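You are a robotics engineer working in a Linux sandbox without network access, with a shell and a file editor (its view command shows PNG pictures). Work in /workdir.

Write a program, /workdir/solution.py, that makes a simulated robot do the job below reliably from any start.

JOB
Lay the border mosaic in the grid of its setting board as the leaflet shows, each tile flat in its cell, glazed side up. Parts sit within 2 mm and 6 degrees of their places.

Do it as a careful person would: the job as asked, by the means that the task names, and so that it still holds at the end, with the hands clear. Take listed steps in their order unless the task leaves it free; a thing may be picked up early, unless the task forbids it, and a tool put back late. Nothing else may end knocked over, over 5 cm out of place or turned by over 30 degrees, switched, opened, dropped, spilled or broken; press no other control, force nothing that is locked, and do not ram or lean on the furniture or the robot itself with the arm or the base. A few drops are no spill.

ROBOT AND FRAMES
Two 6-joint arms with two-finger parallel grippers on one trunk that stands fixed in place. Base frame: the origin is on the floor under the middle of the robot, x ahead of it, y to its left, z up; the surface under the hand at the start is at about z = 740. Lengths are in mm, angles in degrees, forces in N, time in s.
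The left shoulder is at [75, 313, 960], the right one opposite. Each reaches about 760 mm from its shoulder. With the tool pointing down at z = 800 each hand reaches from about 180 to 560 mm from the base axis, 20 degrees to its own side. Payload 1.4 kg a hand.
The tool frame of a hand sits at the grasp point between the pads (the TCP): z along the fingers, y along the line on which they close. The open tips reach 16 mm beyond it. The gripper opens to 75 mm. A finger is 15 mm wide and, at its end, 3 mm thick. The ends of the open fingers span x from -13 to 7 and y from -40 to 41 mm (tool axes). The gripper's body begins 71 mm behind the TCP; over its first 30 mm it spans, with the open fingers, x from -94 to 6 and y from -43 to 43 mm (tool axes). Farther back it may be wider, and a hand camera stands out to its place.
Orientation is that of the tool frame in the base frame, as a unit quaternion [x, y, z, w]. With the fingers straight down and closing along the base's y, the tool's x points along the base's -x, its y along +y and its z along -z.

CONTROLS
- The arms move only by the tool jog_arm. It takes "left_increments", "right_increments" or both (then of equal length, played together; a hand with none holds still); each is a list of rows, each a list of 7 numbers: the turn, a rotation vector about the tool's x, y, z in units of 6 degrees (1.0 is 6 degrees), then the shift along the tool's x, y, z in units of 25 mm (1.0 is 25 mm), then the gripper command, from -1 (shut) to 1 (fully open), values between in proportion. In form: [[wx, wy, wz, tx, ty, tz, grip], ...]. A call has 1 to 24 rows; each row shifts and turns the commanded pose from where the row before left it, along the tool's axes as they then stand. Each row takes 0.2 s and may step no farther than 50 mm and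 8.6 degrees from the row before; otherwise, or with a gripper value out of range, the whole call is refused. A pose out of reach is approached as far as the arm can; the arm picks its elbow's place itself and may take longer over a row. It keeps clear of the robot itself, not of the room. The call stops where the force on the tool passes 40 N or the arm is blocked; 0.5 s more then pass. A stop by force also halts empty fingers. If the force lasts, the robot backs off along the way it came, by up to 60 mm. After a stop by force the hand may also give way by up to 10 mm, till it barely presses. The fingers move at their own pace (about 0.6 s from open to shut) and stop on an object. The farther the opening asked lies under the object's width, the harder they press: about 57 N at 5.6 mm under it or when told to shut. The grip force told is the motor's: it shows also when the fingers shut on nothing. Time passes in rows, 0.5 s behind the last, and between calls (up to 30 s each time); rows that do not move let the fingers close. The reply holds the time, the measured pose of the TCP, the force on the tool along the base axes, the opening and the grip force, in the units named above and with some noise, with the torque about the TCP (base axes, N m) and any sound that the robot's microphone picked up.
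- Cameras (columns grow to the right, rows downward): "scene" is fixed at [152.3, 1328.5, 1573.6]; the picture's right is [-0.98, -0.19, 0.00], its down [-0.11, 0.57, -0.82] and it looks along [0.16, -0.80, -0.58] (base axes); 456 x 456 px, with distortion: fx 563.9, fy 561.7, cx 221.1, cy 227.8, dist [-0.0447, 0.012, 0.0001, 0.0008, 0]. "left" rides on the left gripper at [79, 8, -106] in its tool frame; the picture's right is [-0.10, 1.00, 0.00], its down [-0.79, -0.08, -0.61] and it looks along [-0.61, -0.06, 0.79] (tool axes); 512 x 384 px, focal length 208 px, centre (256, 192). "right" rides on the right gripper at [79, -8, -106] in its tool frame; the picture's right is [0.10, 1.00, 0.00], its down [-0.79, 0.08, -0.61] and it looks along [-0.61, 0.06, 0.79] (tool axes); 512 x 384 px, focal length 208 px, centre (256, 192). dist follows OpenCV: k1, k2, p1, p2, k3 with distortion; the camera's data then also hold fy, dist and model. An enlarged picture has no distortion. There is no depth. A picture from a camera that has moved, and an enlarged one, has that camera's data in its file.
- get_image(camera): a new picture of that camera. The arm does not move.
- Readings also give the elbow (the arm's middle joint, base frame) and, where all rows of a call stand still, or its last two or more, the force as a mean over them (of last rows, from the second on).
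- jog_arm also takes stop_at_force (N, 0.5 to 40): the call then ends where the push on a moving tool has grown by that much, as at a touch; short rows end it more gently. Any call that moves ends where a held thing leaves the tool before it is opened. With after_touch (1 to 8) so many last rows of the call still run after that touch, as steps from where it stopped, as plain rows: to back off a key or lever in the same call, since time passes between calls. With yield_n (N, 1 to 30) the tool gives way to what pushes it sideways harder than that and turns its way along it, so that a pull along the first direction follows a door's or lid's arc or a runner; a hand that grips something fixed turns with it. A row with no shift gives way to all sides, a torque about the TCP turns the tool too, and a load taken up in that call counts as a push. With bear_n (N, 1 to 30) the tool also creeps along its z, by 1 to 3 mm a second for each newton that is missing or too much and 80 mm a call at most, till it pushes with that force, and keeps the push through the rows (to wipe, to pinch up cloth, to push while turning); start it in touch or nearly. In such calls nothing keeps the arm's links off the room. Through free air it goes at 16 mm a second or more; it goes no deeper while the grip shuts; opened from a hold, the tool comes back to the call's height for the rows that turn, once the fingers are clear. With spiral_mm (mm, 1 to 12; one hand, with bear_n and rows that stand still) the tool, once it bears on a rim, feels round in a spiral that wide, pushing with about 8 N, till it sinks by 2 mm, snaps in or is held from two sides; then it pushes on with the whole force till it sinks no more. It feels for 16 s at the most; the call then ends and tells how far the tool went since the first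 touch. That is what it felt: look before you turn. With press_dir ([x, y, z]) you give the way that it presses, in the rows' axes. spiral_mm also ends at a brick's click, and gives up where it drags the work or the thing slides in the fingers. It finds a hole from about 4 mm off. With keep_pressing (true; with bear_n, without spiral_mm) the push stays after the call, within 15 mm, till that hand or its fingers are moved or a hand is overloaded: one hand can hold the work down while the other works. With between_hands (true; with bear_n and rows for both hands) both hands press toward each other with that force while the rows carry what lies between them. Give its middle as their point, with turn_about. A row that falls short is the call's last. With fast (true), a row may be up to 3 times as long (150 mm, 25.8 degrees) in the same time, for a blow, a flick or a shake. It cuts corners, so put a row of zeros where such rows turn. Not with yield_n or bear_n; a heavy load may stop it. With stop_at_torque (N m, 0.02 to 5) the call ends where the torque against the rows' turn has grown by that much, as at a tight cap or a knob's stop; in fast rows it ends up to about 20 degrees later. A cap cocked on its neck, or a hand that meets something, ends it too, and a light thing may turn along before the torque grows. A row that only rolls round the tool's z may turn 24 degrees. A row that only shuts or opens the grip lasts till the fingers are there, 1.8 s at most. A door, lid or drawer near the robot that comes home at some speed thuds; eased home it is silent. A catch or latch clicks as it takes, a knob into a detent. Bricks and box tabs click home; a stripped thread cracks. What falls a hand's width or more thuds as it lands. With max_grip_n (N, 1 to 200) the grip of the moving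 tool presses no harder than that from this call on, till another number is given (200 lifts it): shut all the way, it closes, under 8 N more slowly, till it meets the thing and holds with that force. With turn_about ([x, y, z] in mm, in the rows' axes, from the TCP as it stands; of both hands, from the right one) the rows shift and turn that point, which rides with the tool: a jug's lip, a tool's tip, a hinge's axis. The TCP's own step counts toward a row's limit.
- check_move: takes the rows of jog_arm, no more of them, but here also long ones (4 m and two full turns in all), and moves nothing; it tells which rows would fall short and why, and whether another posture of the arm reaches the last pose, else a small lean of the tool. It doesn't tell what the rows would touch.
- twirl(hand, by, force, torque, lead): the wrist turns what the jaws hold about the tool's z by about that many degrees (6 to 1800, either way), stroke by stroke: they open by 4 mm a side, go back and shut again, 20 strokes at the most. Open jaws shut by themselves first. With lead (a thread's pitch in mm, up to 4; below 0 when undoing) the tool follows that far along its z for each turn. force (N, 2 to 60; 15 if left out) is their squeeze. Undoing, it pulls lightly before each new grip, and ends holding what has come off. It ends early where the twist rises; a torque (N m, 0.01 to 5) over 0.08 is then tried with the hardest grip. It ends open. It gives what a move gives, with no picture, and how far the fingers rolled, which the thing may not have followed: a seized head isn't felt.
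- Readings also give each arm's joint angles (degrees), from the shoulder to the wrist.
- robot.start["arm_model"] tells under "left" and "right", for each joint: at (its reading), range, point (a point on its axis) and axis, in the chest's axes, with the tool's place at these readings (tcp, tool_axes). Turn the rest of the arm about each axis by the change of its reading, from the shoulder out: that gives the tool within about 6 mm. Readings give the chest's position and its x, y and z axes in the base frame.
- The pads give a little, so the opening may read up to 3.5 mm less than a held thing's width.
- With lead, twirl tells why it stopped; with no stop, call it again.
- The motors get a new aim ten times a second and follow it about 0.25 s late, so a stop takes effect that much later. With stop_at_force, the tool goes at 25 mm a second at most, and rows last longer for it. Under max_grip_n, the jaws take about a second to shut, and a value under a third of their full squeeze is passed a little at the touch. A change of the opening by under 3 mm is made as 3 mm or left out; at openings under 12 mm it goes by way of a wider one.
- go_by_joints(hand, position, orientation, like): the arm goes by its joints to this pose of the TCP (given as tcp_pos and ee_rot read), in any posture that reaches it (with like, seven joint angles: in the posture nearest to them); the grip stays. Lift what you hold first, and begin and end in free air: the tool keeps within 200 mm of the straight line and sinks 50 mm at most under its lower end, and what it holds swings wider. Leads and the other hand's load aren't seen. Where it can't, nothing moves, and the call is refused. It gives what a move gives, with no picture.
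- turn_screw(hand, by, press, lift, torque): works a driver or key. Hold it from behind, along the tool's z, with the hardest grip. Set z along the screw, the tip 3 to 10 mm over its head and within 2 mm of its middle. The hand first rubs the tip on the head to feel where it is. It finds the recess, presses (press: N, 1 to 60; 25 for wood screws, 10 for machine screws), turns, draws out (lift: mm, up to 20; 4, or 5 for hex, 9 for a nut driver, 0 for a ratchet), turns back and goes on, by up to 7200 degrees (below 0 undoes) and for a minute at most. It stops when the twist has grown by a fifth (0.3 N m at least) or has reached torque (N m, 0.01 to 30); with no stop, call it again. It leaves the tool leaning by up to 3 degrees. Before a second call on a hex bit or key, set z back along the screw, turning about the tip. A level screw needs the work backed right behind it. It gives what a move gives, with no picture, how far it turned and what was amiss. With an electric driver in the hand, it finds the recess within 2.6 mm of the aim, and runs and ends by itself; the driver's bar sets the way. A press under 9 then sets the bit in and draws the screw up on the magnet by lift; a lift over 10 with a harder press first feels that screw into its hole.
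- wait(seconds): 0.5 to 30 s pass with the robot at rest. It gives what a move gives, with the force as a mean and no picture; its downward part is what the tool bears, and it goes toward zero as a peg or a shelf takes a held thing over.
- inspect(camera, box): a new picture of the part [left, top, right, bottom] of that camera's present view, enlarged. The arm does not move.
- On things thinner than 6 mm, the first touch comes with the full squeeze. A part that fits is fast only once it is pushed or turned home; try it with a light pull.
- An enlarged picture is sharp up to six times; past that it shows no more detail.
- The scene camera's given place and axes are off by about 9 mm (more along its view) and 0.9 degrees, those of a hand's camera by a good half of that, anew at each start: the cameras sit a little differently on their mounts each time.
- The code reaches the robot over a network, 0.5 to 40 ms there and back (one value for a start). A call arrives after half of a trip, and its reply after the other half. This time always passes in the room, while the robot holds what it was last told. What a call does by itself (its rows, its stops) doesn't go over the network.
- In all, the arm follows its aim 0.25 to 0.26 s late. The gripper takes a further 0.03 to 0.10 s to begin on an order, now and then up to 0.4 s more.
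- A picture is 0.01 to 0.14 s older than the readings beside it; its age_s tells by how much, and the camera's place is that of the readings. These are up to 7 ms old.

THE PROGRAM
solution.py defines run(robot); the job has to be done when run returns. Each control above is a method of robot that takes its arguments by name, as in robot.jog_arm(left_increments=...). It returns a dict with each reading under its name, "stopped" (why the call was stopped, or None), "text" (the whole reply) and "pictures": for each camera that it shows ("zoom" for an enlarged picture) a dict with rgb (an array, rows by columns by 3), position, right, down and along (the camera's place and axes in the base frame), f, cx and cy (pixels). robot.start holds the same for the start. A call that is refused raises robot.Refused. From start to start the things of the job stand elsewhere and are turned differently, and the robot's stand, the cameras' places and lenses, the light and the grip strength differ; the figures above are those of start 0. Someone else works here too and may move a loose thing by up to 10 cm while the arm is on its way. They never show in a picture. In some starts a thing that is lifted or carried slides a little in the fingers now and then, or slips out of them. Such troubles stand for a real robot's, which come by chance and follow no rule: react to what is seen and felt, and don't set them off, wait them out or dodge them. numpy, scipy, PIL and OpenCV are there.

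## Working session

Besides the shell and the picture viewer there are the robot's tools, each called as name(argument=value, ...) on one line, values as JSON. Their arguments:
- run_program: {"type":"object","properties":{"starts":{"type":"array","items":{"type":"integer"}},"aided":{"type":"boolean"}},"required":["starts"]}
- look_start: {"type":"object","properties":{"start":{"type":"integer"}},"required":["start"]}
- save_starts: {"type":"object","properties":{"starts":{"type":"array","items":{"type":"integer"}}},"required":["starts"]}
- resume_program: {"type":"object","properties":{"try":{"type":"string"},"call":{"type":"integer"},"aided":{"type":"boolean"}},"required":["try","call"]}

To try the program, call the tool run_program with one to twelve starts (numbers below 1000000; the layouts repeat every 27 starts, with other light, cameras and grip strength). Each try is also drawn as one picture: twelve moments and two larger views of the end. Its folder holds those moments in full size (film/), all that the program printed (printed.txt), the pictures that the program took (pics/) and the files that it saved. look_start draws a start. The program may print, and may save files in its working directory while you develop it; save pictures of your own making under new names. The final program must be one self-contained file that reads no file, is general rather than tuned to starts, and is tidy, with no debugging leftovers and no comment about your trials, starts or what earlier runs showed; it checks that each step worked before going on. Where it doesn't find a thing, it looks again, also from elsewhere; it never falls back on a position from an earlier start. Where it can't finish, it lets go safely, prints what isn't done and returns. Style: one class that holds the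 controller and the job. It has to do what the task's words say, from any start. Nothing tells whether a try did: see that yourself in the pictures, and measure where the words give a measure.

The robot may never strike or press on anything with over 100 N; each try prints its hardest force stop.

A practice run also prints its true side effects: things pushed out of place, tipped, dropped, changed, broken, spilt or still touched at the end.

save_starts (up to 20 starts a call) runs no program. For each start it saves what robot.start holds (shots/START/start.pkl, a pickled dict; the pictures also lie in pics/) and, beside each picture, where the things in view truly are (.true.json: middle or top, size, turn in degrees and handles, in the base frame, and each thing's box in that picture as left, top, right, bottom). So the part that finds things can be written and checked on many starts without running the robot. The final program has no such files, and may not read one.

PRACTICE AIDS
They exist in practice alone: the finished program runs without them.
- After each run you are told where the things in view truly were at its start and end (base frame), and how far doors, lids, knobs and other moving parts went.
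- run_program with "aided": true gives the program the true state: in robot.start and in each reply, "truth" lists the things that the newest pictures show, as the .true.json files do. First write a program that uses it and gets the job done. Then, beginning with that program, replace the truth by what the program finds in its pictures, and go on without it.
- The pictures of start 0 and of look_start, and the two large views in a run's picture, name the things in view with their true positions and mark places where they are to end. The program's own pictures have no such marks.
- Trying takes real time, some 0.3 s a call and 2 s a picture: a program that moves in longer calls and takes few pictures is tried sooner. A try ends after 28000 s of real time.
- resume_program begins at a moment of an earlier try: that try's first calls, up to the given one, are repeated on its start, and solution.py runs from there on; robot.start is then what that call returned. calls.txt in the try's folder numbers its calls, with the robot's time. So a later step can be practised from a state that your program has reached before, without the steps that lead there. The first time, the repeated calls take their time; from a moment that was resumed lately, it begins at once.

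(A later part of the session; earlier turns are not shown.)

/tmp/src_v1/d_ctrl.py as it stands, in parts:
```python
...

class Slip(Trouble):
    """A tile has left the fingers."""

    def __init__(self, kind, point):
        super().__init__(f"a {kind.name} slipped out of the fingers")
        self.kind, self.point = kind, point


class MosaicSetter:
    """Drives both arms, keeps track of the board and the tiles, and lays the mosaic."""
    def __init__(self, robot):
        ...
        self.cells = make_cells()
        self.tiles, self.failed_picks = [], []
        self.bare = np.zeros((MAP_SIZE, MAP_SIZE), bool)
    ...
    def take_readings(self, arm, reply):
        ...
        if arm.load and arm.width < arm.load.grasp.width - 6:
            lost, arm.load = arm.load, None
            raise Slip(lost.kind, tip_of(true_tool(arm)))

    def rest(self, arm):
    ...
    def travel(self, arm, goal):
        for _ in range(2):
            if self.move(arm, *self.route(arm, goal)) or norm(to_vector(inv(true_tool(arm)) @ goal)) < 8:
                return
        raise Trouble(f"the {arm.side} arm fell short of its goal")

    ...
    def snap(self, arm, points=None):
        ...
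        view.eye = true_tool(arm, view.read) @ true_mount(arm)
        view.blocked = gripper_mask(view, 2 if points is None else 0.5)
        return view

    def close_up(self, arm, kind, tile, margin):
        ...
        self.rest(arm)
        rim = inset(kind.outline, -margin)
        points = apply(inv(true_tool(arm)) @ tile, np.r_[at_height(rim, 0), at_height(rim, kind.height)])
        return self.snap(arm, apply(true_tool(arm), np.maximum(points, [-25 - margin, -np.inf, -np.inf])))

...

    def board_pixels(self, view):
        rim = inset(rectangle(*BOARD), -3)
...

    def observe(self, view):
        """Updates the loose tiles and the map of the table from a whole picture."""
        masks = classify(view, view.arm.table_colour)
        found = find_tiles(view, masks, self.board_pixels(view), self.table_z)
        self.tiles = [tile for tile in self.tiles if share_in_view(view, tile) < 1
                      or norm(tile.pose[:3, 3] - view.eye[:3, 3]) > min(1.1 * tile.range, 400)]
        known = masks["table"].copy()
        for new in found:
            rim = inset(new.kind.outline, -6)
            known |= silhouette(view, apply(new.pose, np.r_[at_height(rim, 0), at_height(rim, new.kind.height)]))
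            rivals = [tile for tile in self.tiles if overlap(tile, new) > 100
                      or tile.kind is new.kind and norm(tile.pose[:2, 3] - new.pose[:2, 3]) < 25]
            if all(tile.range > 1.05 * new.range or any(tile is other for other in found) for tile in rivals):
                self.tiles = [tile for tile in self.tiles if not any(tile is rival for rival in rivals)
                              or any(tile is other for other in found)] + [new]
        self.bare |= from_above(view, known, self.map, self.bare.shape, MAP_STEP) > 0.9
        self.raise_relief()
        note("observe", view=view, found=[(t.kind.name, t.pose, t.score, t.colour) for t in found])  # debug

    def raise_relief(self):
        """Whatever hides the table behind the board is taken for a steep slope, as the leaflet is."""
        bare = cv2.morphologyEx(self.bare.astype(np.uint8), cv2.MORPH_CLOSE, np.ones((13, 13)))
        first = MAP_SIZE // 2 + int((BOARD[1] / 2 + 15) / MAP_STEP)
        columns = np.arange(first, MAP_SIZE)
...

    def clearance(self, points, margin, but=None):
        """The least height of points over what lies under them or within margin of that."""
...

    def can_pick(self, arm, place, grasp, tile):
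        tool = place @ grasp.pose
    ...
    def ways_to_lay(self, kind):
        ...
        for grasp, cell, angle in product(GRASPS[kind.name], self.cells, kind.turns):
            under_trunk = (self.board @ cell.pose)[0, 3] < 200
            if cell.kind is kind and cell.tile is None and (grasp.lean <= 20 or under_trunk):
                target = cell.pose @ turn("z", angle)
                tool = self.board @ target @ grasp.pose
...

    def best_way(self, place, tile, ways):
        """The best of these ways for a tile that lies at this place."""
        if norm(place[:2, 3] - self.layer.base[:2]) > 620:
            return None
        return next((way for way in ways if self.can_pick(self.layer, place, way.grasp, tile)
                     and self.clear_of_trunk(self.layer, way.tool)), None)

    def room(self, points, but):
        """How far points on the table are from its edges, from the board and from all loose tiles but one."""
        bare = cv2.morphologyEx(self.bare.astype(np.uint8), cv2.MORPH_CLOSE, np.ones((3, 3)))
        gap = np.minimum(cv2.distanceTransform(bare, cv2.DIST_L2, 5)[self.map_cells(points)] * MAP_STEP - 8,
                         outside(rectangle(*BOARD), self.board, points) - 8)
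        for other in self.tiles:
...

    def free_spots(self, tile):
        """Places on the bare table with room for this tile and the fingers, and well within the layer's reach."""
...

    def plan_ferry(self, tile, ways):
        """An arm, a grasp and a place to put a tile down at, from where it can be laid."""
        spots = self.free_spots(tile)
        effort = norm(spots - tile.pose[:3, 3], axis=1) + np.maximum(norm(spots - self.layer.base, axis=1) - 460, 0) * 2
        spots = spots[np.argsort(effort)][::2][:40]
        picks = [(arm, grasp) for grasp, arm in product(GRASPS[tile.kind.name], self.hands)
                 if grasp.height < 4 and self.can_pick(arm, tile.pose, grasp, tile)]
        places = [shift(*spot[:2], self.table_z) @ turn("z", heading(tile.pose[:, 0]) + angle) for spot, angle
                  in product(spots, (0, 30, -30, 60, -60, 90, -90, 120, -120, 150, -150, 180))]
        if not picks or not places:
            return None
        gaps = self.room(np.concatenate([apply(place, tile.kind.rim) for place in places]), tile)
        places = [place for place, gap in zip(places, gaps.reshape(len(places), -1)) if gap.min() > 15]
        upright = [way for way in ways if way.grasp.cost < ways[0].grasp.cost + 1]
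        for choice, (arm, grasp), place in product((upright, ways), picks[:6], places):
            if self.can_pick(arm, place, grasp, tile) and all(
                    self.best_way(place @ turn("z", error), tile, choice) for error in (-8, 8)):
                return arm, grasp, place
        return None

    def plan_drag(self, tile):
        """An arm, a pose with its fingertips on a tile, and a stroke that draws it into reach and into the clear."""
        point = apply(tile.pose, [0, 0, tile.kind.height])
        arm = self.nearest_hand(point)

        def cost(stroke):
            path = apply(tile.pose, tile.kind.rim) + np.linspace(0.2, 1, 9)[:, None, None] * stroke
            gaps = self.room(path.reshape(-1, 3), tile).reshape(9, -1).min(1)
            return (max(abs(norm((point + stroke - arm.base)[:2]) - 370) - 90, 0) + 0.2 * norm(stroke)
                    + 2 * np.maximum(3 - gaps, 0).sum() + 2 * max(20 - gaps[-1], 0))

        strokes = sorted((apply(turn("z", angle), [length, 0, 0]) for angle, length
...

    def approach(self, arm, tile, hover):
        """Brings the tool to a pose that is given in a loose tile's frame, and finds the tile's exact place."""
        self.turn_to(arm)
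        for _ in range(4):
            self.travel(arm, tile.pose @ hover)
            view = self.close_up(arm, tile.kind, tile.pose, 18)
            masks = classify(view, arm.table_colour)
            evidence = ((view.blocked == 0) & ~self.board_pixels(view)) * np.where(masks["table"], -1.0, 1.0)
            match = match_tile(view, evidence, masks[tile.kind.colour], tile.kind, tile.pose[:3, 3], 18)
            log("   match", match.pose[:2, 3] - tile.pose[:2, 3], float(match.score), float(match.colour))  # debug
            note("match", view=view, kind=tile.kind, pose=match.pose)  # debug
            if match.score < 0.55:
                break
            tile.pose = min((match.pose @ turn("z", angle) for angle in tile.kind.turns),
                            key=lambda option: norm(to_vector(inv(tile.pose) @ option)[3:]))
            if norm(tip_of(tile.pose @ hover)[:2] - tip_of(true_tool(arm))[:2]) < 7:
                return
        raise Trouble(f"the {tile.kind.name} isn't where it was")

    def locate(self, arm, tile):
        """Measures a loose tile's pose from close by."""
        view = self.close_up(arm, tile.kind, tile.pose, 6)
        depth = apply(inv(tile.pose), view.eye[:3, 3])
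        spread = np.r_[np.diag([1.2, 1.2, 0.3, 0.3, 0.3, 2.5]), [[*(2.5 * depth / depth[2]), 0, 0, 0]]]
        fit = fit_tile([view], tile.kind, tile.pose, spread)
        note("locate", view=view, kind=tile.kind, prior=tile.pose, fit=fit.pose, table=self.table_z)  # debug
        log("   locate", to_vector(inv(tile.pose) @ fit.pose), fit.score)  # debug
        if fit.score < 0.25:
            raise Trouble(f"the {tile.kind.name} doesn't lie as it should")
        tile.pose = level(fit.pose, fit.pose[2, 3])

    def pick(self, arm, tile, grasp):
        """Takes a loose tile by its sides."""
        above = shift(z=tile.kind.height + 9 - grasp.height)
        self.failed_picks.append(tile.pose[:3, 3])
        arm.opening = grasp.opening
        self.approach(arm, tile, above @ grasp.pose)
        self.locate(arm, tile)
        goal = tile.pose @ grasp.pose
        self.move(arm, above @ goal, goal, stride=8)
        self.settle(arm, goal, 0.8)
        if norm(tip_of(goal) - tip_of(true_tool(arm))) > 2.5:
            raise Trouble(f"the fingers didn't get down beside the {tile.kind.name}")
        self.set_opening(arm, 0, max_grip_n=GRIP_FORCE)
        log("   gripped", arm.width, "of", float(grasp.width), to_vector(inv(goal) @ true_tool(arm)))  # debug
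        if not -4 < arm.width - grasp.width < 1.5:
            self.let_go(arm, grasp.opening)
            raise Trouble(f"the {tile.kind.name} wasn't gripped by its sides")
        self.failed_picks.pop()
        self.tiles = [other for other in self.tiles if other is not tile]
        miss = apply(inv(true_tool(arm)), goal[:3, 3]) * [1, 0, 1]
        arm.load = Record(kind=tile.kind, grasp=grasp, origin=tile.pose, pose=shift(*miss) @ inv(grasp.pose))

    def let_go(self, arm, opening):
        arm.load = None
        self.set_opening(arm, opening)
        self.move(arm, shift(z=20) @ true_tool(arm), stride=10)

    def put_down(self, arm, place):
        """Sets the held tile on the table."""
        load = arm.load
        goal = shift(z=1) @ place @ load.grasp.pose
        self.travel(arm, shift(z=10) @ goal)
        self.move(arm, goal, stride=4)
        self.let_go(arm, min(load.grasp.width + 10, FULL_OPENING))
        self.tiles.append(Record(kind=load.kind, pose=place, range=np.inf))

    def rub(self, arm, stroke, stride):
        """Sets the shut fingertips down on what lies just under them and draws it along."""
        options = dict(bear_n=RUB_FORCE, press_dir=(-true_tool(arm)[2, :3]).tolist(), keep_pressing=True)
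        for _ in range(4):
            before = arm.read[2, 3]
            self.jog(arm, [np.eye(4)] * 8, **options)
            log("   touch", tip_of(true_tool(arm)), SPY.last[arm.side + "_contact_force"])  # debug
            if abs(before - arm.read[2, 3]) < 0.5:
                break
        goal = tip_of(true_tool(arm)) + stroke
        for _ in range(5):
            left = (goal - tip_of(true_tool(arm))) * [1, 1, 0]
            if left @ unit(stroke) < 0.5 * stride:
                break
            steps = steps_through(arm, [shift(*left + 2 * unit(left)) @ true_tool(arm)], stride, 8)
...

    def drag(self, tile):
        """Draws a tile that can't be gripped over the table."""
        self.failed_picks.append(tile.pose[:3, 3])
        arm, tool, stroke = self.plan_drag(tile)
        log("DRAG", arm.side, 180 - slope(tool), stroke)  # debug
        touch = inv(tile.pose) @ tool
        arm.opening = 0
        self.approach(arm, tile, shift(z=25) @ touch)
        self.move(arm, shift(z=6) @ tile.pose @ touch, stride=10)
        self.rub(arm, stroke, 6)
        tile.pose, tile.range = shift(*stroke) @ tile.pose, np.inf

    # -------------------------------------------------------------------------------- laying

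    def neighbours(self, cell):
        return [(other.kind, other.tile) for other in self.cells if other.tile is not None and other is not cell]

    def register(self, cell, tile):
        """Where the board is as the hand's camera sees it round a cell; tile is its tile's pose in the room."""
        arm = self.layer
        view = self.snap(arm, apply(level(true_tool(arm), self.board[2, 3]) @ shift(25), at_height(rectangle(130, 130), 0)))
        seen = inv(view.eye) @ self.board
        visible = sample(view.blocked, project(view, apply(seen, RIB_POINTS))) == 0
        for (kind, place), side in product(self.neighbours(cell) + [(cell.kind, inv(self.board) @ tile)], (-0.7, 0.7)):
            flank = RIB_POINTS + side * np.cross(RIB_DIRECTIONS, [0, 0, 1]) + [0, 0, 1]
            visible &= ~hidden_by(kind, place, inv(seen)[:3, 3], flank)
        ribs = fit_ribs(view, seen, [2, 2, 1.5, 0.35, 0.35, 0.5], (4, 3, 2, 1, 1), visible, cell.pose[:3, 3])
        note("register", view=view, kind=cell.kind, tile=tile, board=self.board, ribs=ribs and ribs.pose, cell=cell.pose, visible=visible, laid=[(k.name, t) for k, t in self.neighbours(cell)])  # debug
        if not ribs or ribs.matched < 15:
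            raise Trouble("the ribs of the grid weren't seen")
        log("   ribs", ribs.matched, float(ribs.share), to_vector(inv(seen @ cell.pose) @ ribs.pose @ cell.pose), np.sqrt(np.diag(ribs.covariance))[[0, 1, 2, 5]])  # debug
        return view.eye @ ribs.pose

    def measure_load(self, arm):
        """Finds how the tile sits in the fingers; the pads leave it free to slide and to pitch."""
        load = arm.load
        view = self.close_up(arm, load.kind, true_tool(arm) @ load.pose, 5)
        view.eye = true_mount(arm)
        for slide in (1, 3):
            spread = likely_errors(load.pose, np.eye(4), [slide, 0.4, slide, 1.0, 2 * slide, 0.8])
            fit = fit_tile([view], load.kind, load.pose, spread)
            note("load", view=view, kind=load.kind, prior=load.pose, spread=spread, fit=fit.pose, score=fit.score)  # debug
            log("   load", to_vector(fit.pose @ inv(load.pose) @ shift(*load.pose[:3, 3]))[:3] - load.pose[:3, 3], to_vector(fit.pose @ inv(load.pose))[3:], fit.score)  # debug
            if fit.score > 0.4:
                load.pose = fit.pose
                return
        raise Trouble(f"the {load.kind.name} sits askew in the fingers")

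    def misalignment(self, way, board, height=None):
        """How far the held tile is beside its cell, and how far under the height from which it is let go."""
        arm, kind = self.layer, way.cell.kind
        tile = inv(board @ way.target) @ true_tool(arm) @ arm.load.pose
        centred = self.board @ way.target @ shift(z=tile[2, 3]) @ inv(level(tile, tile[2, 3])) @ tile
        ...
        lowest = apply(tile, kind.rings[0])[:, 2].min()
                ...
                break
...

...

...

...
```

```bash
cd /workdir && cat > /tmp/e2.py <<'EOF'
exec(open('dev/ed.py').read())
with F('src/d_ctrl.py') as f:
    f.rep('''class Slip(Trouble):
    """A tile has left the fingers."""

    def __init__(self, kind, point):
        super().__init__(f"a {kind.name} slipped out of the fingers")
        self.kind, self.point = kind, point


''','')
    f.rep("self.tiles, self.failed_picks = [], []","self.tiles, self.lost, self.failed_picks = [], [], []")
    f.rep('''            lost, arm.load = arm.load, None
            raise Slip(lost.kind, tip_of(true_tool(arm)))
''','''            kind, arm.load = arm.load.kind, None
            self.lost.append((kind.upright, tip_of(true_tool(arm))))
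            raise Trouble(f"a {kind.name} slipped out of the fingers")
''')
    f.rep('''            if self.move(arm, *self.route(arm, goal)) or norm(to_vector(inv(true_tool(arm)) @ goal)) < 8:
                return
''','''            followed = self.move(arm, *self.route(arm, goal), stride=30 if arm.load else 45)
            if followed or norm(to_vector(inv(true_tool(arm)) @ goal)) < 8:
                return
''')
    f.rep('''        view.blocked = gripper_mask(view, 2 if points is None else 0.5)
''','''        view.blocked = gripper_mask(view, 2 if points is None else 0.5) | silhouette(view, TRUNK_POINTS)
''')
    f.rep('''        rim = inset(kind.outline, -margin)
        points = apply(inv(true_tool(arm)) @ tile, np.r_[at_height(rim, 0), at_height(rim, kind.height)])
''','''        points = apply(inv(true_tool(arm)) @ tile, prism(inset(kind.outline, -margin), 0, kind.height))
''')
    f.swap("board_pixels",'''
    def board_pixels(self, view, margin, bottom=-BOARD_THICKNESS):
        return silhouette(view, apply(self.board, prism(round_about(inset(rectangle(*BOARD), -margin), 12), bottom, 0)))

    def known_tiles(self, but=None):
        """The kinds and poses in the room of all laid and loose tiles but one."""
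        laid = [(cell.kind, self.board @ cell.tile) for cell in self.cells if cell.tile is not None and cell is not but]
        return laid + [(tile.kind, tile.pose) for tile in self.tiles if tile is not but]

    def forget(self, tile):
        self.tiles = [other for other in self.tiles if other is not tile]

    def lose(self, tile):
        """Notes that a tile has to be searched for round the place where it was."""
        self.forget(tile)
        self.lost.append((tile.kind.upright, tile.pose[:3, 3]))
''')
    f.swap("observe",'''
    def observe(self, view):
        """Updates the loose tiles and the map of the table from a whole picture.

        A tile's range is the distance from which it was seen; a stray, measured from close by, has none.
        """
        masks = classify(view, view.arm.table_colour)
        found = find_tiles(view, masks, self.board_pixels(view, 4), self.table_z)
        self.tiles = [tile for tile in self.tiles if share_in_view(view, tile) < 1
                      or norm(tile.pose[:3, 3] - view.eye[:3, 3]) > min(1.1 * tile.range, 400)]
        earlier, known = self.tiles[:], masks["table"].copy()
        for new in found:
            known |= cover(view, new.kind, new.pose, 6)
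            rivals = [tile for tile in earlier if overlap(tile, new) > 100
                      or tile.kind is new.kind and norm(tile.pose[:2, 3] - new.pose[:2, 3]) < 25]
            if all(tile.range > 1.05 * new.range for tile in rivals):
                for rival in rivals:
                    self.forget(rival)
                self.tiles.append(new)
        self.bare |= from_above(view, known, self.map, self.bare.shape, MAP_STEP) > 0.9
        self.raise_relief()
        note("observe", view=view, found=[(t.kind.name, t.pose, t.score, t.colour) for t in found])  # debug
''')
    f.swap("clearance",'''
    def floor(self, points, margin, but=None):
        """The height of what lies under points or within margin of that."""
        floor = self.table_z + self.relief[self.map_cells(points)]
        things = [(rectangle(*BOARD), self.board, 0), (rectangle(*GRID), self.board, RIB_HEIGHT)]
        for outline, frame, height in things + [(kind.outline, at, kind.height) for kind, at in self.known_tiles(but)]:
            if norm(frame[:2, 3] - points[0, :2]) < 150 + abs(outline).max():
                over = outside(outline, frame, points) < margin
                floor[over] = np.maximum(floor[over], frame[2, 3] + height)
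        return floor

    def clearance(self, points, margin, but=None):
        """The least height of points over the floor; it is far below zero where they are in the trunk."""
        if ((points > TRUNK_FROM) & (points < TRUNK_TO)).all(1).any():
            return -100
        return (points[:, 2] - self.floor(points, margin, but)).min()

    def look_from(self, arm, point, yaw, distance):
        """Takes the open hand to a distance from a point, facing about this way; tells whether it could."""
        for lean, facing in product((0, 10, -15, 20, -30, 30, -40, 40, 50), (yaw, heading(point - arm.base))):
            goal = hand_pose(point, facing, lean) @ shift(-12, 0, -distance)
            sight = np.linspace(point + [0, 0, 30], apply(goal, arm.mount[:3, 3]), 12)
            if self.clearance(sight, 0) > -20 and self.can_look_from(arm, goal):
                self.turn_to(arm)
                arm.opening = FULL_OPENING
                self.travel(arm, goal)
                return True
        return False

    # -------------------------------------------------------------------------------- strays

    def match_near(self, view, masks, kind, near, reach, but=None):
        """The flat pose near a point in which a tile best explains what the known things don't."""
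        on_board = self.board_pixels(view, 3)
        expected = masks["table"] | on_board & (masks["board"] | masks["rib"])
        for other, place in self.known_tiles(but):
            expected |= cover(view, other, place, 2) & masks[other.colour]
        expected |= on_board & ~self.board_pixels(view, -3, 0) & masks["black"]
        evidence = np.where(masks[kind.colour], ~expected, np.where(expected, -1, 0.5)) * (view.blocked == 0)
        return match_tile(view, evidence, masks[kind.colour], kind, near, reach)

    def resting(self, kind, place):
        """The pose in which a tile comes to rest on what lies under this place."""
        points = np.concatenate([round_about(kind.outline, 24) * share for share in (0.85, 0.5, 0.2)])
        floor = self.floor(apply(place, at_height(points, 0)), 0)
        z, *slopes = linprog([1, 0, 0], -np.c_[np.ones(len(points)), points], -floor, bounds=(None, None)).x
        pitch, roll = np.degrees(np.arctan(slopes))
        return level(place, z) @ turn("y", -pitch) @ turn("x", roll)

    def match_stray(self, view, masks, kind, near, reach):
        """Like match_near, for a tile that may lie on other things, and so nearer to the camera."""
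        for limit in (reach, 8, 8):
            match = self.match_near(view, masks, kind, near, limit)
            ray = apply(match.pose, [0, 0, kind.height]) - view.eye[:3, 3]
            near = match.pose[:3, 3] + ray * (self.resting(kind, match.pose)[2, 3] - near[2]) / ray[2]
        match.score -= self.relief[self.map_cells(near[None])][0] > 30
        return match

    def identify(self, view, kind, near):
        """Which way up a tile lies near a point, and its exact pose."""
        masks, fits = classify(view, view.arm.table_colour), []
        for shape in kind.shapes:
            match = self.match_stray(view, masks, shape, near, 18)
            flips = (0,) if shape.stripe is None else (0, 180)
            for flip, prior in product(flips, (match.pose, self.resting(shape, match.pose))):
                prior = prior @ turn("z", flip)
                fit = fit_tile([view], shape, prior, errors_in_view(view, prior, 1.5, 4, 3))
                merit = fit.score + 0.5 * match.score
                if shape.stripe is not None:
                    stripe = project(view, apply(inv(view.eye) @ fit.pose, shape.stripe))
                    merit += 0.2 * sample(masks["yellow"].astype(float), stripe).mean() - 0.12
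                fits.append(Record(kind=shape, pose=fit.pose, merit=merit, range=0))
                log("      hypo", shape.name, flip, float(match.score), float(fit.score), float(merit), to_vector(inv(level(prior, self.table_z)) @ fit.pose))  # debug
        return max(fits, key=lambda fit: fit.merit)

    def search(self, kind, point):
        """Finds a tile that has fallen or tumbled round a point; if it is nearly in a cell, it stays there."""
        for x, y in ((0, 0), (75, 75), (-75, -75), (75, -75), (-75, 75)):
            spot = np.array([point[0] + x, point[1] + y, self.table_z])
            near_board = outside(rectangle(*BOARD), self.board, spot) < 120
            arm = self.layer if near_board else self.nearest_hand(spot)
            if not self.look_from(arm, spot, heading(spot - arm.base), 140):
                continue
            view = self.snap(arm)
            masks = classify(view, arm.table_colour)
            match = max((self.match_stray(view, masks, shape, spot + [0, 0, rise], 120) for shape, rise
                         in product(kind.shapes, (0, 29) if near_board else (0,))), key=lambda match: match.score)
            note("search", view=view, kind=kind, spot=spot, shape=match.kind, pose=match.pose, **STATE(self))  # debug
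            log("SEARCH", kind.name, spot, match.kind.name, to_vector(match.pose)[[0, 1, 2, 5]], float(match.score))  # debug
            top = apply(match.pose, [0, 0, match.kind.height])
            if match.score < 0.45 or not self.look_from(arm, top, heading(top - arm.base) + 0.4 * x, 35):
                continue
            view = self.snap(arm, apply(match.pose, prism(inset(match.kind.outline, -22), 0, 10)))
            tile = self.identify(view, kind, match.pose[:3, 3])
            note("identify", view=view, kind=kind, near=match.pose[:3, 3], shape=tile.kind, pose=tile.pose, **STATE(self))  # debug
            log("FOUND", tile.kind.name, tile.pose[:3, 3], heading(tile.pose[:, 0]), float(slope(tile.pose)), float(tile.merit))  # debug
            if tile.merit > 0.65:
                return self.take_in(tile)
        raise Trouble(f"a {kind.name} has gone missing")

    def take_in(self, tile):
        place = inv(self.board) @ tile.pose
        for cell in self.cells:
            if cell.kind is tile.kind and cell.tile is None:
                if overhang(cell.kind, inv(nearest_turn(cell.kind, cell.pose, place)) @ place) < 6:
                    cell.tile = place
                    return
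        if slope(tile.pose) < 4:
            tile.pose = level(tile.pose, tile.pose[2, 3])
        self.tiles.append(tile)
''')
    f.swap("can_pick",'''
    def posture_at(self, arm, tip, yaws):
        """The most upright pose, facing one of these ways, in which the hand can have its fingertips at a point."""
        options = (hand_pose(tip, yaw, lean) for lean, yaw in product((0, 15, -15, 30, -30, -40), yaws))
        return next((tool for tool in options if self.can_look_from(arm, tool)), None)

    def opening_for(self, place, grasp, tile):
        """How far the fingers have room to open round a tile, if at all; a stray's place is known more closely."""
        tool = place @ grasp.pose
        if self.clearance(apply(tool, grasp.opened), 4, tile) > 2:
            return grasp.opening
        return grasp.width + 7 if not tile.range and self.clearance(apply(tool, grasp.loosened), 1.5, tile) > 0 else 0

    def can_pick(self, arm, place, grasp, tile):
        tool = place @ grasp.pose
        return self.reaches(arm, tool) and self.opening_for(place, grasp, tile) and self.clear_of_trunk(arm, tool)
''')
    f.rep('''            under_trunk = (self.board @ cell.pose)[0, 3] < 200
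            if cell.kind is kind and cell.tile is None and (grasp.lean <= 20 or under_trunk):
''','''            x, y = (self.board @ cell.pose)[:2, 3]
            awkward = x < 200 or norm([x, y] - self.layer.base[:2]) > 480
            if cell.kind is kind and cell.tile is None and (abs(grasp.lean) <= 20 or awkward):
''')
    f.swap("best_way",'''
    def best_way(self, place, tile, ways):
        """The best of these ways for a tile that lies at this place."""
        if tile.kind is tile.kind.upright and norm(place[:2, 3] - self.layer.base[:2]) < 620:
            for _, group in groupby(ways, key=lambda way: id(way.grasp)):
                group = list(group)
                if self.can_pick(self.layer, place, group[0].grasp, tile):
                    for way in group:
                        if self.clear_of_trunk(self.layer, way.tool):
                            return way
        return None
''')
    f.swap("free_spots",'''
    def free_places(self, tile):
        """Poses on the bare table with room for this tile and the fingers, and well within the layer's reach."""
        steps = np.arange(0, MAP_SIZE * MAP_STEP, 20)
        spots = apply(self.map, at_height(np.array(list(product(steps, steps))), 0))
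        distance = norm(spots[:, :2] - self.layer.base[:2], axis=1)
        effort = norm(spots - tile.pose[:3, 3], axis=1) + np.maximum(distance - 430, 0) * 2
        good = (self.room(spots, tile) > min(tile.kind.radius, 45) + 15) & (distance > 220) & (distance < 490)
        good &= (spots[:, 0] > 260) | (abs(spots[:, 1]) > 540)
        for spot, angle in product(spots[good][np.argsort(effort[good])][:80:2], sorted(range(-150, 181, 30), key=abs)):
            place = shift(*spot) @ turn("z", heading(tile.pose[:, 0]) + angle)
            if self.room(apply(place, tile.kind.rim), tile).min() > 15:
                yield place
''')
    f.swap("plan_ferry",'''
    def plan_ferry(self, tile, ways):
        """An arm, a grasp and a place to put a tile down at, from where it can be laid."""
        picks = [(arm, grasp) for grasp, arm in product(GRASPS[tile.kind.name], self.hands)
                 if self.can_pick(arm, tile.pose, grasp, tile)]
        places = list(self.free_places(tile)) if picks else []
        plain = [way for way in ways if way.grasp.cost < ways[0].grasp.cost + 1]
        for choice in (plain, ways):
            for place in places:
                pick = next(((arm, grasp) for arm, grasp in picks[:6] if self.can_pick(arm, place, grasp, tile)), None)
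                if pick and all(self.best_way(place @ turn("z", error), tile, choice) for error in (-8, 8)):
                    return *pick, place
        return None

    def plan_roll(self, tile):
        """An arm, a grasp and a pose in which to put down a tile that isn't upright, so that it tips over."""
        grasps = sorted(GRASPS[tile.kind.name], key=lambda grasp: grasp.cost - 3 * grasp.height)
        places = [place @ tile.kind.tipped for place in self.free_places(tile)
                  if self.room(apply(place @ shift(y=-tile.kind.height), tile.kind.rim), tile).min() > 15]
        for grasp, arm in product(grasps, self.hands):
            points = apply(tile.kind.tipped @ grasp.pose, grasp.loosened)
            if points[:, 2].min() > -3 and self.can_pick(arm, tile.pose, grasp, tile):
                for place in places:
                    tool = place @ grasp.pose
                    if (self.reaches(arm, tool) and self.clearance(apply(tool, grasp.loosened), 8, tile) > -3
                            and self.clear_of_trunk(arm, tool)):
                        return arm, grasp, place
        return None
''')
    f.rep('''            return (max(abs(norm((point + stroke - arm.base)[:2]) - 370) - 90, 0) + 0.2 * norm(stroke)
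                    + 2 * np.maximum(3 - gaps, 0).sum() + 2 * max(20 - gaps[-1], 0))
''','''            rolling = abs(stroke @ tile.pose[:3, 1]) if tile.kind is PENCIL else 0
            return (max(abs(norm((point + stroke - arm.base)[:2]) - 370) - 90, 0) + 0.2 * (norm(stroke) + rolling)
                    + 2 * np.maximum(3 - gaps, 0).sum() + 2 * max(20 - gaps[-1], 0))
''')
    f.swap("look_at","")
    f.swap("approach",'''
    def approach(self, arm, tile, hover):
        """Brings the tool to a pose that is given in a loose tile's frame, and finds the tile's exact place."""
        self.turn_to(arm)
        for _ in range(4):
            self.travel(arm, tile.pose @ hover)
            view = self.close_up(arm, tile.kind, tile.pose, 18)
            match = self.match_near(view, classify(view, arm.table_colour), tile.kind, tile.pose[:3, 3], 18, tile)
            log("   match", match.pose[:2, 3] - tile.pose[:2, 3], float(match.score), float(match.colour))  # debug
            note("match", view=view, kind=tile.kind, pose=match.pose)  # debug
            if match.score < (0.5 if tile.range else 0.35):
                break
            tilt = inv(level(tile.pose, tile.pose[2, 3])) @ tile.pose
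            tile.pose = nearest_turn(match.kind, match.pose, tile.pose) @ tilt
            if norm(tip_of(tile.pose @ hover)[:2] - tip_of(true_tool(arm))[:2]) < 7:
                return
        self.lose(tile)
        raise Trouble(f"the {tile.kind.name} isn't where it was")
''')
    f.swap("locate",'''
    def locate(self, arm, tile):
        """Measures a loose tile's pose from close by."""
        view, flat = self.close_up(arm, tile.kind, tile.pose, 6), slope(tile.pose) < 1
        fit = fit_tile([view], tile.kind, tile.pose, errors_in_view(view, tile.pose, 1.2, 2.5, 0.3 if flat else 2))
        note("locate", view=view, kind=tile.kind, prior=tile.pose, fit=fit.pose, table=self.table_z)  # debug
        log("   locate", to_vector(inv(tile.pose) @ fit.pose), fit.score)  # debug
        if fit.score < 0.25:
            self.lose(tile)
            raise Trouble(f"the {tile.kind.name} doesn't lie as it should")
        tile.pose = level(fit.pose, fit.pose[2, 3]) if flat else fit.pose
''')
    f.swap("pick",'''
    def pick(self, arm, tile, grasp):
        """Takes a loose tile by its sides."""
        above = shift(z=tile.kind.height + 9 - grasp.height) @ grasp.pose
        self.failed_picks.append(tile.pose[:3, 3])
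        arm.opening = opening = self.opening_for(tile.pose, grasp, tile)
        self.approach(arm, tile, above)
        self.locate(arm, tile)
        goal = tile.pose @ grasp.pose
        if opening < grasp.opening:
            self.settle(arm, tile.pose @ shift(z=-5) @ above, 0.8)
        else:
            self.move(arm, tile.pose @ above, stride=8)
        self.move(arm, goal, stride=8)
        self.settle(arm, goal, 0.8)
        if norm(tip_of(goal) - tip_of(true_tool(arm))) < 2.5:
            self.set_opening(arm, 0, max_grip_n=GRIP_FORCE)
        log("   gripped", arm.width, "of", float(grasp.width), to_vector(inv(goal) @ true_tool(arm)))  # debug
        if not -2.2 < arm.width - grasp.width < 0.4:
            self.lose(tile)
            self.let_go(arm, opening)
            raise Trouble(f"the {tile.kind.name} wasn't gripped by its sides")
        self.failed_picks.pop()
        self.forget(tile)
        held = shift(*apply(inv(true_tool(arm)), goal[:3, 3]) * [1, 0, 1]) @ inv(grasp.pose)
        arm.load = Record(kind=tile.kind, grasp=grasp, origin=tile.pose, gripped=held, pose=held)
''')
    f.swap("let_go",'''
    def let_go(self, arm, opening, back=0):
        arm.load = None
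        self.set_opening(arm, opening)
        tool = true_tool(arm)
        drawn = shift(*-back * tool[:2, 2]) @ tool
        self.move(arm, *[drawn] * (back > 0), shift(z=20) @ drawn, stride=10)

    def bear_down(self, arm, steps):
        self.jog(arm, steps, bear_n=RUB_FORCE, press_dir=(-true_tool(arm)[2, :3]).tolist(), keep_pressing=True)

    def touch_down(self, arm):
        """Lowers the tool till it rests on something."""
        for _ in range(4):
            before = arm.read[2, 3]
            self.bear_down(arm, [np.eye(4)] * 8)
            log("   touch", tip_of(true_tool(arm)), SPY.last[arm.side + "_contact_force"])  # debug
            if before - arm.read[2, 3] < 0.5:
                return
''')
    f.swap("put_down",'''
    def put_down(self, arm, place):
        """Sets the held tile down; one that is tilted falls flat as the fingers draw back from under it."""
        load, tilted = arm.load, slope(place) > 1
        self.travel(arm, shift(z=14) @ place @ load.grasp.pose)
        self.move(arm, shift(z=5) @ place @ load.grasp.pose, stride=5)
        self.touch_down(arm)
        tile = Record(kind=load.kind, pose=place, range=np.inf)
        if tilted or load.kind is not load.kind.upright or place[2, 3] > self.table_z + 10:
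            self.lose(tile)
        else:
            self.tiles.append(tile)
        self.let_go(arm, min(load.grasp.width + (6 if tilted else 10), FULL_OPENING), 30 * tilted)
''')
    f.swap("rub",'''
    def rub(self, arm, stroke, stride):
        """Sets the shut fingertips down on what lies just under them and draws it along."""
        self.touch_down(arm)
        goal = tip_of(true_tool(arm)) + stroke
        for _ in range(5):
            left = (goal - tip_of(true_tool(arm))) * [1, 1, 0]
            if left @ unit(stroke) < 0.5 * stride:
                break
            steps = steps_through(arm, [shift(*left + 2 * unit(left)) @ true_tool(arm)], stride, 8)
            self.bear_down(arm, [np.eye(4)] * 2 + steps)
            log("   rub to", tip_of(true_tool(arm)), SPY.last[arm.side + "_contact_force"])  # debug
        self.move(arm, shift(z=20) @ true_tool(arm), stride=10)
''')
    f.swap("drag",'''
    def drag(self, tile):
        """Draws a tile that can't be gripped over the table."""
        self.failed_picks.append(tile.pose[:3, 3])
        arm, tool, stroke = self.plan_drag(tile)
        log("DRAG", arm.side, 180 - slope(tool), stroke)  # debug
        touch = inv(tile.pose) @ tool
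        arm.opening = 40
        self.approach(arm, tile, shift(z=30) @ touch)
        self.set_opening(arm, 0)
        self.move(arm, shift(z=6) @ tile.pose @ touch, stride=10)
        tile.pose = shift(*stroke) @ tile.pose
        if tile.range:
            tile.range = np.inf
        else:
            self.lose(tile)
        self.rub(arm, stroke, 6)
''')
    f.swap("register",'''
    def register(self, cell, tile):
        """Where the board is as the hand's camera sees it round a cell; tile is its tile's pose in the room."""
        def visible(points, directions, tiles):
            clear = sample(view.blocked, project(view, apply(seen, points))) == 0
            for (kind, place), side in product(tiles + [(cell.kind, inv(self.board) @ tile)], (-0.8, 0.8)):
                clear &= ~hidden_by(kind, place, inv(seen)[:3, 3], points + side * np.cross(directions, [0, 0, 1]))
            return clear

        arm, laid = self.layer, self.neighbours(cell)
        round_fingers = level(true_tool(arm), self.board[2, 3]) @ shift(25)
        view = self.snap(arm, apply(round_fingers, at_height(rectangle(130, 130), 0)))
        seen = inv(view.eye) @ self.board
        rings = [apply(place, kind.rings[3]) for kind, place in laid if kind.colour != "black"]
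        rims = np.array(short_pieces([edge for ring in rings for edge in zip(ring, np.roll(ring, -1, 0))])[:2])
        rims = rims[:, visible(*rims, [(kind, place) for kind, place in laid if kind is PENCIL])]
        ribs = visible(RIB_POINTS + [0, 0, 1], RIB_DIRECTIONS, laid)
        fit = fit_board(view, seen, [2, 2, 1.5, 0.35, 0.35, 0.5], (4, 3, 2, 1, 1), ribs, cell.pose[:3, 3], rims)
        note("register", view=view, kind=cell.kind, tile=tile, board=self.board, ribs=fit and fit.pose, cell=cell.pose, visible=ribs, laid=[(k.name, t) for k, t in laid])  # debug
        if not fit or fit.matched < 15:
            raise Trouble("the ribs of the grid weren't seen")
        log("   ribs", fit.matched, float(fit.share), to_vector(inv(seen @ cell.pose) @ fit.pose @ cell.pose))  # debug
        return view.eye @ fit.pose
''')
    f.swap("measure_load",'''
    def measure_load(self, arm):
        """Finds how the tile sits in the fingers; the pads leave it free to slide and to pitch."""
        def fit_within(slide):
            spread = likely_errors(load.gripped, np.eye(4), [slide, 0.4, slide, 1.0, 2 * slide, 0.8])
            return fit_tile([view], load.kind, load.gripped, spread)

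        load = arm.load
        view = self.close_up(arm, load.kind, true_tool(arm) @ load.pose, 6)
        view.eye = true_mount(arm)
        fit = fit_within(0.8)
        for slide in (2, 5):
            wider = fit_within(slide) if fit.score < 0.55 else fit
            if wider.score > fit.score + 0.06:
                fit, load.gripped = wider, wider.pose
        note("load", view=view, kind=load.kind, prior=load.pose, spread=None, fit=fit.pose, score=fit.score)  # debug
        log("   load", to_vector(fit.pose @ inv(load.pose) @ shift(*load.pose[:3, 3]))[:3] - load.pose[:3, 3], to_vector(fit.pose @ inv(load.pose))[3:], fit.score, load.gripped is fit.pose)  # debug
        if fit.score < 0.35:
            raise Trouble(f"the {load.kind.name} sits askew in the fingers")
        load.pose = fit.pose
''')
    f.rep("(1.0 if abs(off.rise) > 2 else 0.75) * to_vector(inv(tool) @ goal)), stride=5)","gain * to_vector(inv(tool) @ goal)), stride=5)")
    f.rep("            tool = true_tool(arm)\n            goal = board @ way.target","            tool, gain = true_tool(arm), 1.0 if abs(off.rise) > 2 else 0.65\n            goal = board @ way.target")
    f.rep("self.line_up(way, board, 0.3, 8)","self.line_up(way, board, 0.4, 6)")
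    f.rep('''        self.let_go(arm, way.grasp.width + 6)
        cell.tile = way.target
''','''        cell.tile = way.target
        self.let_go(arm, way.grasp.width + 6)
''')
    f.rep("off.aside < 0.45 + 0.04 * attempt","off.aside < 0.6 + 0.05 * attempt")
    f.rep('''            options = (hand_pose(point, yaw + angle, lean) for lean, angle in product((0, 15, -15, 30), turns))
            goal = next((goal for goal in options if self.can_look_from(arm, goal)), None)
''','''            goal = self.posture_at(arm, point, yaw + np.array(turns))
''')
    f.rep("for turns in ((0, 45, -45, 90, -90, 180), (90, -90, 70, -70, 110, -110, 50, -50)):","for turns in ((0, 45, -45, 90, -90, 180), (90, -90, 70, -70, 110, -110, 50, -50, 30, -30)):")
    f.rep('''                views[-1].eye = inv(cell.board) @ views[-1].eye
        return views
''','''                views[-1].eye = inv(cell.board) @ views[-1].eye
        if not views:
            raise Trouble(f"the cell of a {cell.kind.name} can't be seen")
        return views
''')
    f.rep("views, target = self.view_cell(cell), nearest_target(cell)","views, target = self.view_cell(cell), nearest_turn(cell.kind, cell.pose, cell.tile)")
    f.rep('''        cell.tile = fit.pose
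        cell.seated = apply(fit.pose, cell.kind.rings[0])[:, 2].max() < 1.6 and overhang(cell.kind, inv(target) @ fit.pose) < 1.6
''','''        if fit.score < 0.36:
            cell.tile = None
            self.lost.append((cell.kind, apply(self.board, cell.pose[:3, 3])))
            raise Trouble(f"the {cell.kind.name} isn't at its cell")
        off = inv(target) @ fit.pose
        cell.seated = apply(off, cell.kind.foot)[:, 2].max() < 1.6 and overhang(cell.kind, off) < 1.6
        cell.tile = target @ shift(*0.8 * np.clip(off[:2, 3], -0.5, 0.5), -SETTLING) if cell.seated else fit.pose
''')
    f.swap("seat",'''
    def seat(self, cell):
        """Rubs a tile that has come to rest on a rib towards its cell."""
        arm, foot = self.layer, cell.kind.foot
        errors = (apply(nearest_turn(cell.kind, cell.pose, cell.tile), foot) - apply(cell.tile, foot)) * [1, 1, 0]
        weights = norm(errors, axis=1) ** 4
        spot, stroke = 0.6 * weights @ foot / weights.sum(), weights @ errors / weights.sum()
        point = apply(cell.board @ cell.tile, spot + [0, 0, cell.kind.height])
        yaws = heading(-true_tool(arm)[:, 0]) + np.array([0, 45, -45, 90, -90, 180])
        goal = self.posture_at(arm, point + [0, 0, 20], yaws)
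        if goal is None:
            raise Trouble(f"the {cell.kind.name} can't be reached at its cell")
        arm.opening = 0
        self.travel(arm, shift(z=-16) @ goal)
        log("   SEAT", spot, stroke)  # debug
        self.rub(arm, cell.board[:3, :3] @ (stroke + unit(stroke)), 1.0)
''')
    f.rep("return [tile for tile in self.tiles if tile.kind is kind]","return [tile for tile in self.tiles if tile.kind.upright is kind]")
    f.swap("fetch",'''
    def failures(self, tile):
        return sum(norm(tile.pose[:3, 3] - place) < 20 for place in self.failed_picks)

    def choose_tile(self, kind, ways):
        """The loose tile of this kind that is easiest to lay, as a fresh look shows it; strays come first."""
        def effort(tile):
            way = self.best_way(tile.pose, tile, ways)
            distance = norm(tile.pose[:3, 3] - self.nearest_hand(tile.pose[:3, 3]).base)
            return (way.grasp.cost if way else 30) + distance / 200 + 10 * self.failures(tile) - 60 * (not tile.range)

        if not self.loose(kind):
            self.survey(lambda: self.loose(kind))
        if not self.loose(kind):
            self.lost += [(kind, apply(self.board, [x, 0, 0])) for x in (-80, 80)]
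            raise Trouble(f"no {kind.name} was found")
        tile = min(self.loose(kind), key=effort)
        way, point = self.best_way(tile.pose, tile, ways), tile.pose[:3, 3]
        arm = self.layer if way else self.nearest_hand(point)
        yaw = heading(-(tile.pose @ way.grasp.pose)[:, 0] if way else point - arm.base)
        if not tile.range or not self.look_from(arm, point, yaw, 120):
            return tile
        self.observe(self.snap(arm))
        near = [other for other in self.loose(kind) if norm(other.pose[:3, 3] - point) < 130]
        if not near:
            self.lose(tile)
            raise Trouble(f"the {kind.name} isn't where it was")
        return min(near, key=lambda other: norm(other.pose[:3, 3] - point))

    def fetch(self, kind):
        """Lays a tile of this kind, or else brings one nearer to where it can be laid from."""
        ways = self.ways_to_lay(kind)
        tile = self.choose_tile(kind, ways)
        if self.failures(tile) % 3 == 2:
            return self.drag(tile)
        way = self.best_way(tile.pose, tile, ways)
        log("TILE", tile.kind.name, to_vector(tile.pose)[[0, 1, 2, 5]], way and (way.grasp.height, way.grasp.lean, round(way.grasp.width)))  # debug
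        if way:
            return self.lay(tile, way)
        plan = self.plan_ferry(tile, ways) if tile.kind is kind else self.plan_roll(tile)
        if not plan:
            return self.drag(tile)
        arm, grasp, place = plan
        log("FERRY", arm.side, grasp.lean, grasp.height, grasp.width, to_vector(place))  # debug
        self.pick(arm, tile, grasp)
        self.put_down(arm, place)

    def finish_cell(self, cell):
        """Sees whether a tile is down in its cell; if not, it is rubbed in or, failing that, laid anew."""
        self.turn_to(self.layer)
        self.examine(cell)
        if cell.seated:
            return
        cell.rubs += 1
        if cell.rubs % 4:
            return self.seat(cell)
        self.tiles.append(Record(kind=cell.kind, pose=cell.board @ cell.tile, range=0))
        cell.tile = None
''')
    f.swap("advance",'''
    def advance(self, kind):
        """Does the next thing that brings the cells of this kind nearer to being done."""
        self.checked = {}
        self.put_back()
        unseated = [cell for cell in self.cells if cell.tile is not None and not cell.seated]
        if self.lost:
            self.search(*self.lost.pop())
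        elif unseated:
            self.finish_cell(unseated[0])
        else:
            self.fetch(kind)
''')
    f.swap("make_safe",'''
    def put_back(self):
        for arm in self.arms:
            if arm.load:
                self.put_down(arm, arm.load.origin)
''')
    f.swap("lay_all",'''
    def lay_all(self):
        """Works through the leaflet's steps in their order."""
        for kind in KINDS:
            cells = [cell for cell in self.cells if cell.kind is kind]
            rounds = 20 + 8 * len(cells)
            while not all(cell.seated for cell in cells):
                if not rounds:
                    raise Trouble(f"not every {kind.name} could be laid")
                rounds -= 1
                with suppress(Trouble, self.robot.Refused):
                    self.advance(kind)

    def look_over(self):
        """Looks at both halves of the mosaic; a cell that doesn't show its tile's colour is in doubt again."""
        for x in (-70, 70):
            point = apply(self.board, [x, 0, 10])
            if self.look_from(self.layer, point, heading(point - self.layer.base), 80):
                view = self.snap(self.layer)
                masks = classify(view, self.layer.table_colour)
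                for cell in self.cells:
                    face = silhouette(view, apply(self.board @ cell.tile, cell.kind.rings[-1])) & (view.blocked == 0)
                    if cell.pose[0, 3] * x > 0 and masks[cell.kind.colour][face].sum() < 0.25 * face.sum():
                        log("DOUBT", cell.kind.name, masks[cell.kind.colour][face].mean())  # debug
                        cell.seated = False
''')
    f.swap("run",'''
    def run(self):
        try:
            self.prepare()
            self.lay_all()
            self.look_over()
            self.lay_all()
            print("The mosaic is laid: every tile was seen to be down in its cell.")
        except (Trouble, self.robot.Refused) as trouble:
            missing = [cell.kind.name for cell in self.cells if not cell.seated]
            print(f"Not done, as {trouble}. Still to be laid: {', '.join(missing)}.")
        for arm in self.arms * 2:
            with suppress(Trouble, self.robot.Refused):
                self.put_back()
                self.park(arm)
''')
with F('src/a_geom.py') as f:
    f.rep("BISCUIT, INLAY = 2.5, 0.5\n","BISCUIT, INLAY = 2.5, 0.5  # the height of a tile's unglazed foot, and the size of a lozenge's inlay\nSETTLING = 0.8  # the floor of the cells lies so far under the board's frame\n")
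EOF
python3 /tmp/e2.py && cat >> dev/dbg.py <<'EOF'
def STATE(m): return dict(board=m.board.copy(),map=m.map,relief=m.relief.astype(np.float16),cells=[c.tile for c in m.cells],tiles=[(t.kind.name,t.pose) for t in m.tiles],colours=[getattr(a,'table_colour',None) for a in m.arms])
_advance=MosaicSetter.advance
def advance(self,kind):
    try: _advance(self,kind)
    except (Trouble,self.robot.Refused) as e:
        log('TROUBLE',type(e).__name__,e);raise
    finally: open('log.txt','w').write('\n'.join(LINES)+'\n')
MosaicSetter.advance=advance
EOF
cat > dev/full.py <<'EOF'
def main(robot):
    m=MosaicSetter(robot)
    try: m.run()
    finally:
        txt='\n'.join(LINES)
        print({k:txt.count(k) for k in ('TILE','FERRY','DRAG','RELEASE','SEAT','TROUBLE','slipped','SEARCH','DOUBT')})
EOF
./build.sh dev/full.py; awk 'length>120 && !/# debug/ {print FILENAME": "FNR": "length}' src/*
```

```text
(no output)
```

```bash
cd /workdir && python3 - <<'EOF'
exec(open('dev/ed.py').read())
with F('src/d_ctrl.py') as f:
    f.rep('''        ways = self.ways_to_lay(kind)
        tile = self.choose_tile''','''        ways = self.ways_to_lay(kind)
        if not ways:
            raise Trouble(f"no free cell for a {kind.name} can be reached")
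        tile = self.choose_tile''')
EOF
ls shots; python3 - <<'EOF'
import pickle,glob,json
for s in sorted(glob.glob('/workdir/shots/*/start.pkl'),key=lambda p:int(p.split('/')[-2])):
    d=pickle.load(open(s,'rb'));print(s.split('/')[-2],d['left_tcp_pos'],d['right_tcp_pos'])
print(open(glob.glob('/workdir/shots/0/pics/*left.true.json')[0]).read()[:900])
EOF
```

```text
0
1
10
11
12
13
2
3
4
5
6
7
8
9
0 [233.1, 497.1, 962.7] [315.4, -107.0, 963.0]
1 [299.9, 398.6, 960.5] [311.7, -241.4, 962.5]
2 [254.5, 470.6, 1022.6] [354.1, -174.2, 962.6]
3 [269.1, 447.2, 997.3] [352.8, -177.6, 962.6]
4 [291.7, 417.5, 961.3] [342.0, -197.6, 962.6]
5 [244.6, 483.1, 961.7] [310.6, -122.5, 962.6]
6 [232.0, 490.1, 1013.4] [264.3, -71.0, 990.8]
7 [275.8, 438.7, 960.8] [302.3, -141.4, 962.7]
8 [213.1, 513.5, 983.2] [272.4, -29.5, 962.4]
9 [282.6, 432.4, 959.5] [316.3, -235.4, 1025.0]
10 [158.7, 539.6, 1016.2] [271.3, 32.4, 962.5]
11 [241.7, 482.2, 1014.8] [313.7, -113.8, 962.7]
12 [269.3, 454.9, 1004.5] [344.3, -191.5, 962.7]
13 [259.1, 460.3, 1001.4] [293.3, -159.4, 999.2]
{"time_s": 0.0, "things": [{"name": "wide bar tile", "centre": [304.0, -132.0, 745.0], "size": [24.0, 64.0, 11.0], "yaw": 87.0, "tilt": 0, "foot_top_z": [740.0, 751.0]}, {"name": "lozenge tile", "centre": [479.0, -101.0, 745.0], "size": [44.0, 62.0, 11.0], "yaw": -88.0, "tilt": 0, "foot_top_z": [740.0, 751.0], "box": [0, 248, 23, 267]}, {"name": "narrow bar tile", "centre": [426.0, 580.0, 745.0], "size": [16.0, 64.0, 11.0], "yaw": -11.0, "tilt": 0, "foot_top_z": [740.0, 751.0], "box": [285, 191, 313, 200]}, {"name": "narrow bar tile", "centre": [502.0, 66.0, 745.0], "size": [16.0, 64.0, 11.0], "yaw": -178.0, "tilt": 0, "foot_top_z": [740.0, 751.0], "box": [68, 248, 100, 259]}, {"name": "corner tile", "centre": [402.0, -4.0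, 745.0], "size": [34.0, 30.0, 11.0], "yaw": 153.0, "tilt": 0, "foot_top_z": [740.0, 751.0], "box": [7, 221, 33, 238]}, {"name": "corner tile", "centre": [542.0, -12.0,
```

```bash
cd /workdir && cat >> dev/dbg.py <<'EOF'
def truth_near(p):
    if not SPY.truth: return None
    T=SPY.truth['things'] if isinstance(SPY.truth,dict) else SPY.truth
    t=min(T,key=lambda t:norm(np.array(t['centre'][:2])-p[:2]));return (t['name'],t['centre'],t['yaw'],t['tilt'],t['foot_top_z'])
_take_in=MosaicSetter.take_in
def take_in(self,tile):
    log('   truth',truth_near(tile.pose[:3,3]));_take_in(self,tile)
MosaicSetter.take_in=take_in
def full(robot):
    m=MosaicSetter(robot)
    try: m.run()
    finally:
        txt='\n'.join(LINES)
        print({k:txt.count(k) for k in ('TILE','FERRY','DRAG','RELEASE','SEAT','TROUBLE','slipped','SEARCH','DOUBT')})
def is_start(robot,x,y): return norm(np.array(robot.start['left_tcp_pos'][:2])-[x,y])<2
def quick(robot):
    m=MosaicSetter(robot);m.find_board()
    away = heading(m.board[:, 1] * np.sign(m.board[:2, 1] @ (m.board[:2, 3] - m.layer.base[:2])))
    m.map = shift(*m.board[:2, 3], m.table_z) @ turn("z", away) @ shift(*[-MAP_SIZE * MAP_STEP / 2] * 2)
    m.learn_arm(m.layer,8);m.survey(lambda:False);return m
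EOF
cat > dev/full.py <<'EOF'
def main(robot): full(robot)
EOF
cat > dev/e21.py <<'EOF'
def rolls(robot):
    m=quick(robot);arm=m.layer
    def roll(tile,tipped=None):
        keep=getattr(tile.kind,'tipped',None);kind=tile.kind
        if tipped is not None: kind.tipped=tipped
        m.checked={};plan=m.plan_roll(tile);kind.tipped=keep
        if not plan: raise Trouble('no roll plan for '+kind.name)
        a,g,place=plan;log('ROLL' if tipped is None else 'SPOIL',kind.name,g.lean,g.height,g.width,to_vector(place),'tool',180-slope(place@g.pose))
        m.pick(a,tile,g);m.put_down(a,place);n=len(m.tiles);m.search(*m.lost.pop());return m.tiles[-1]
    for kind,side,depth in((PENCIL,0,1),(PENCIL,0,1),(NARROW,1,2),(WIDE,1,2),(WHITE,2,2),(LOZENGE,0,2),(PENCIL,0,1)):
        ts=[t for t in m.loose(kind) if t.kind is kind and any(m.can_pick(arm,t.pose,g,t) for g in GRASPS[kind.name][:20])]
        if not ts: log('NONE',kind.name);continue
        t=min(ts,key=lambda t:abs(norm(t.pose[:2,3]-arm.base[:2])-380)+100*(t.range==0))
        try:
            n=outward(kind.outline)[side];a=heading(n)-90
            R=turn('z',a)@turn('x',-heading([kind.height/2,(kind.outline@n).max()])-13)@turn('z',-a)
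            t=roll(t,shift(z=-apply(R,kind.rings)[...,2].min())@R)
            if depth>1 and t.kind is kind.shapes[1]:
                R=turn('x',-heading([t.kind.height/2,5.5])-12);t=roll(t,shift(z=-apply(R,t.kind.rings)[...,2].min())@R)
            for _ in range(4):
                if t.kind is kind: break
                t=roll(t)
        except Trouble as e:
            log('TROUBLE',e);m.lost.clear()
            with suppress(Trouble): m.put_back()
        open('log.txt','w').write('\n'.join(LINES)+'\n')
    m.park(arm)
def main(robot):
    (rolls if is_start(robot,233.1,497.1) else full)(robot)
EOF
./build.sh dev/e21.py
```

```text
(no output)
```

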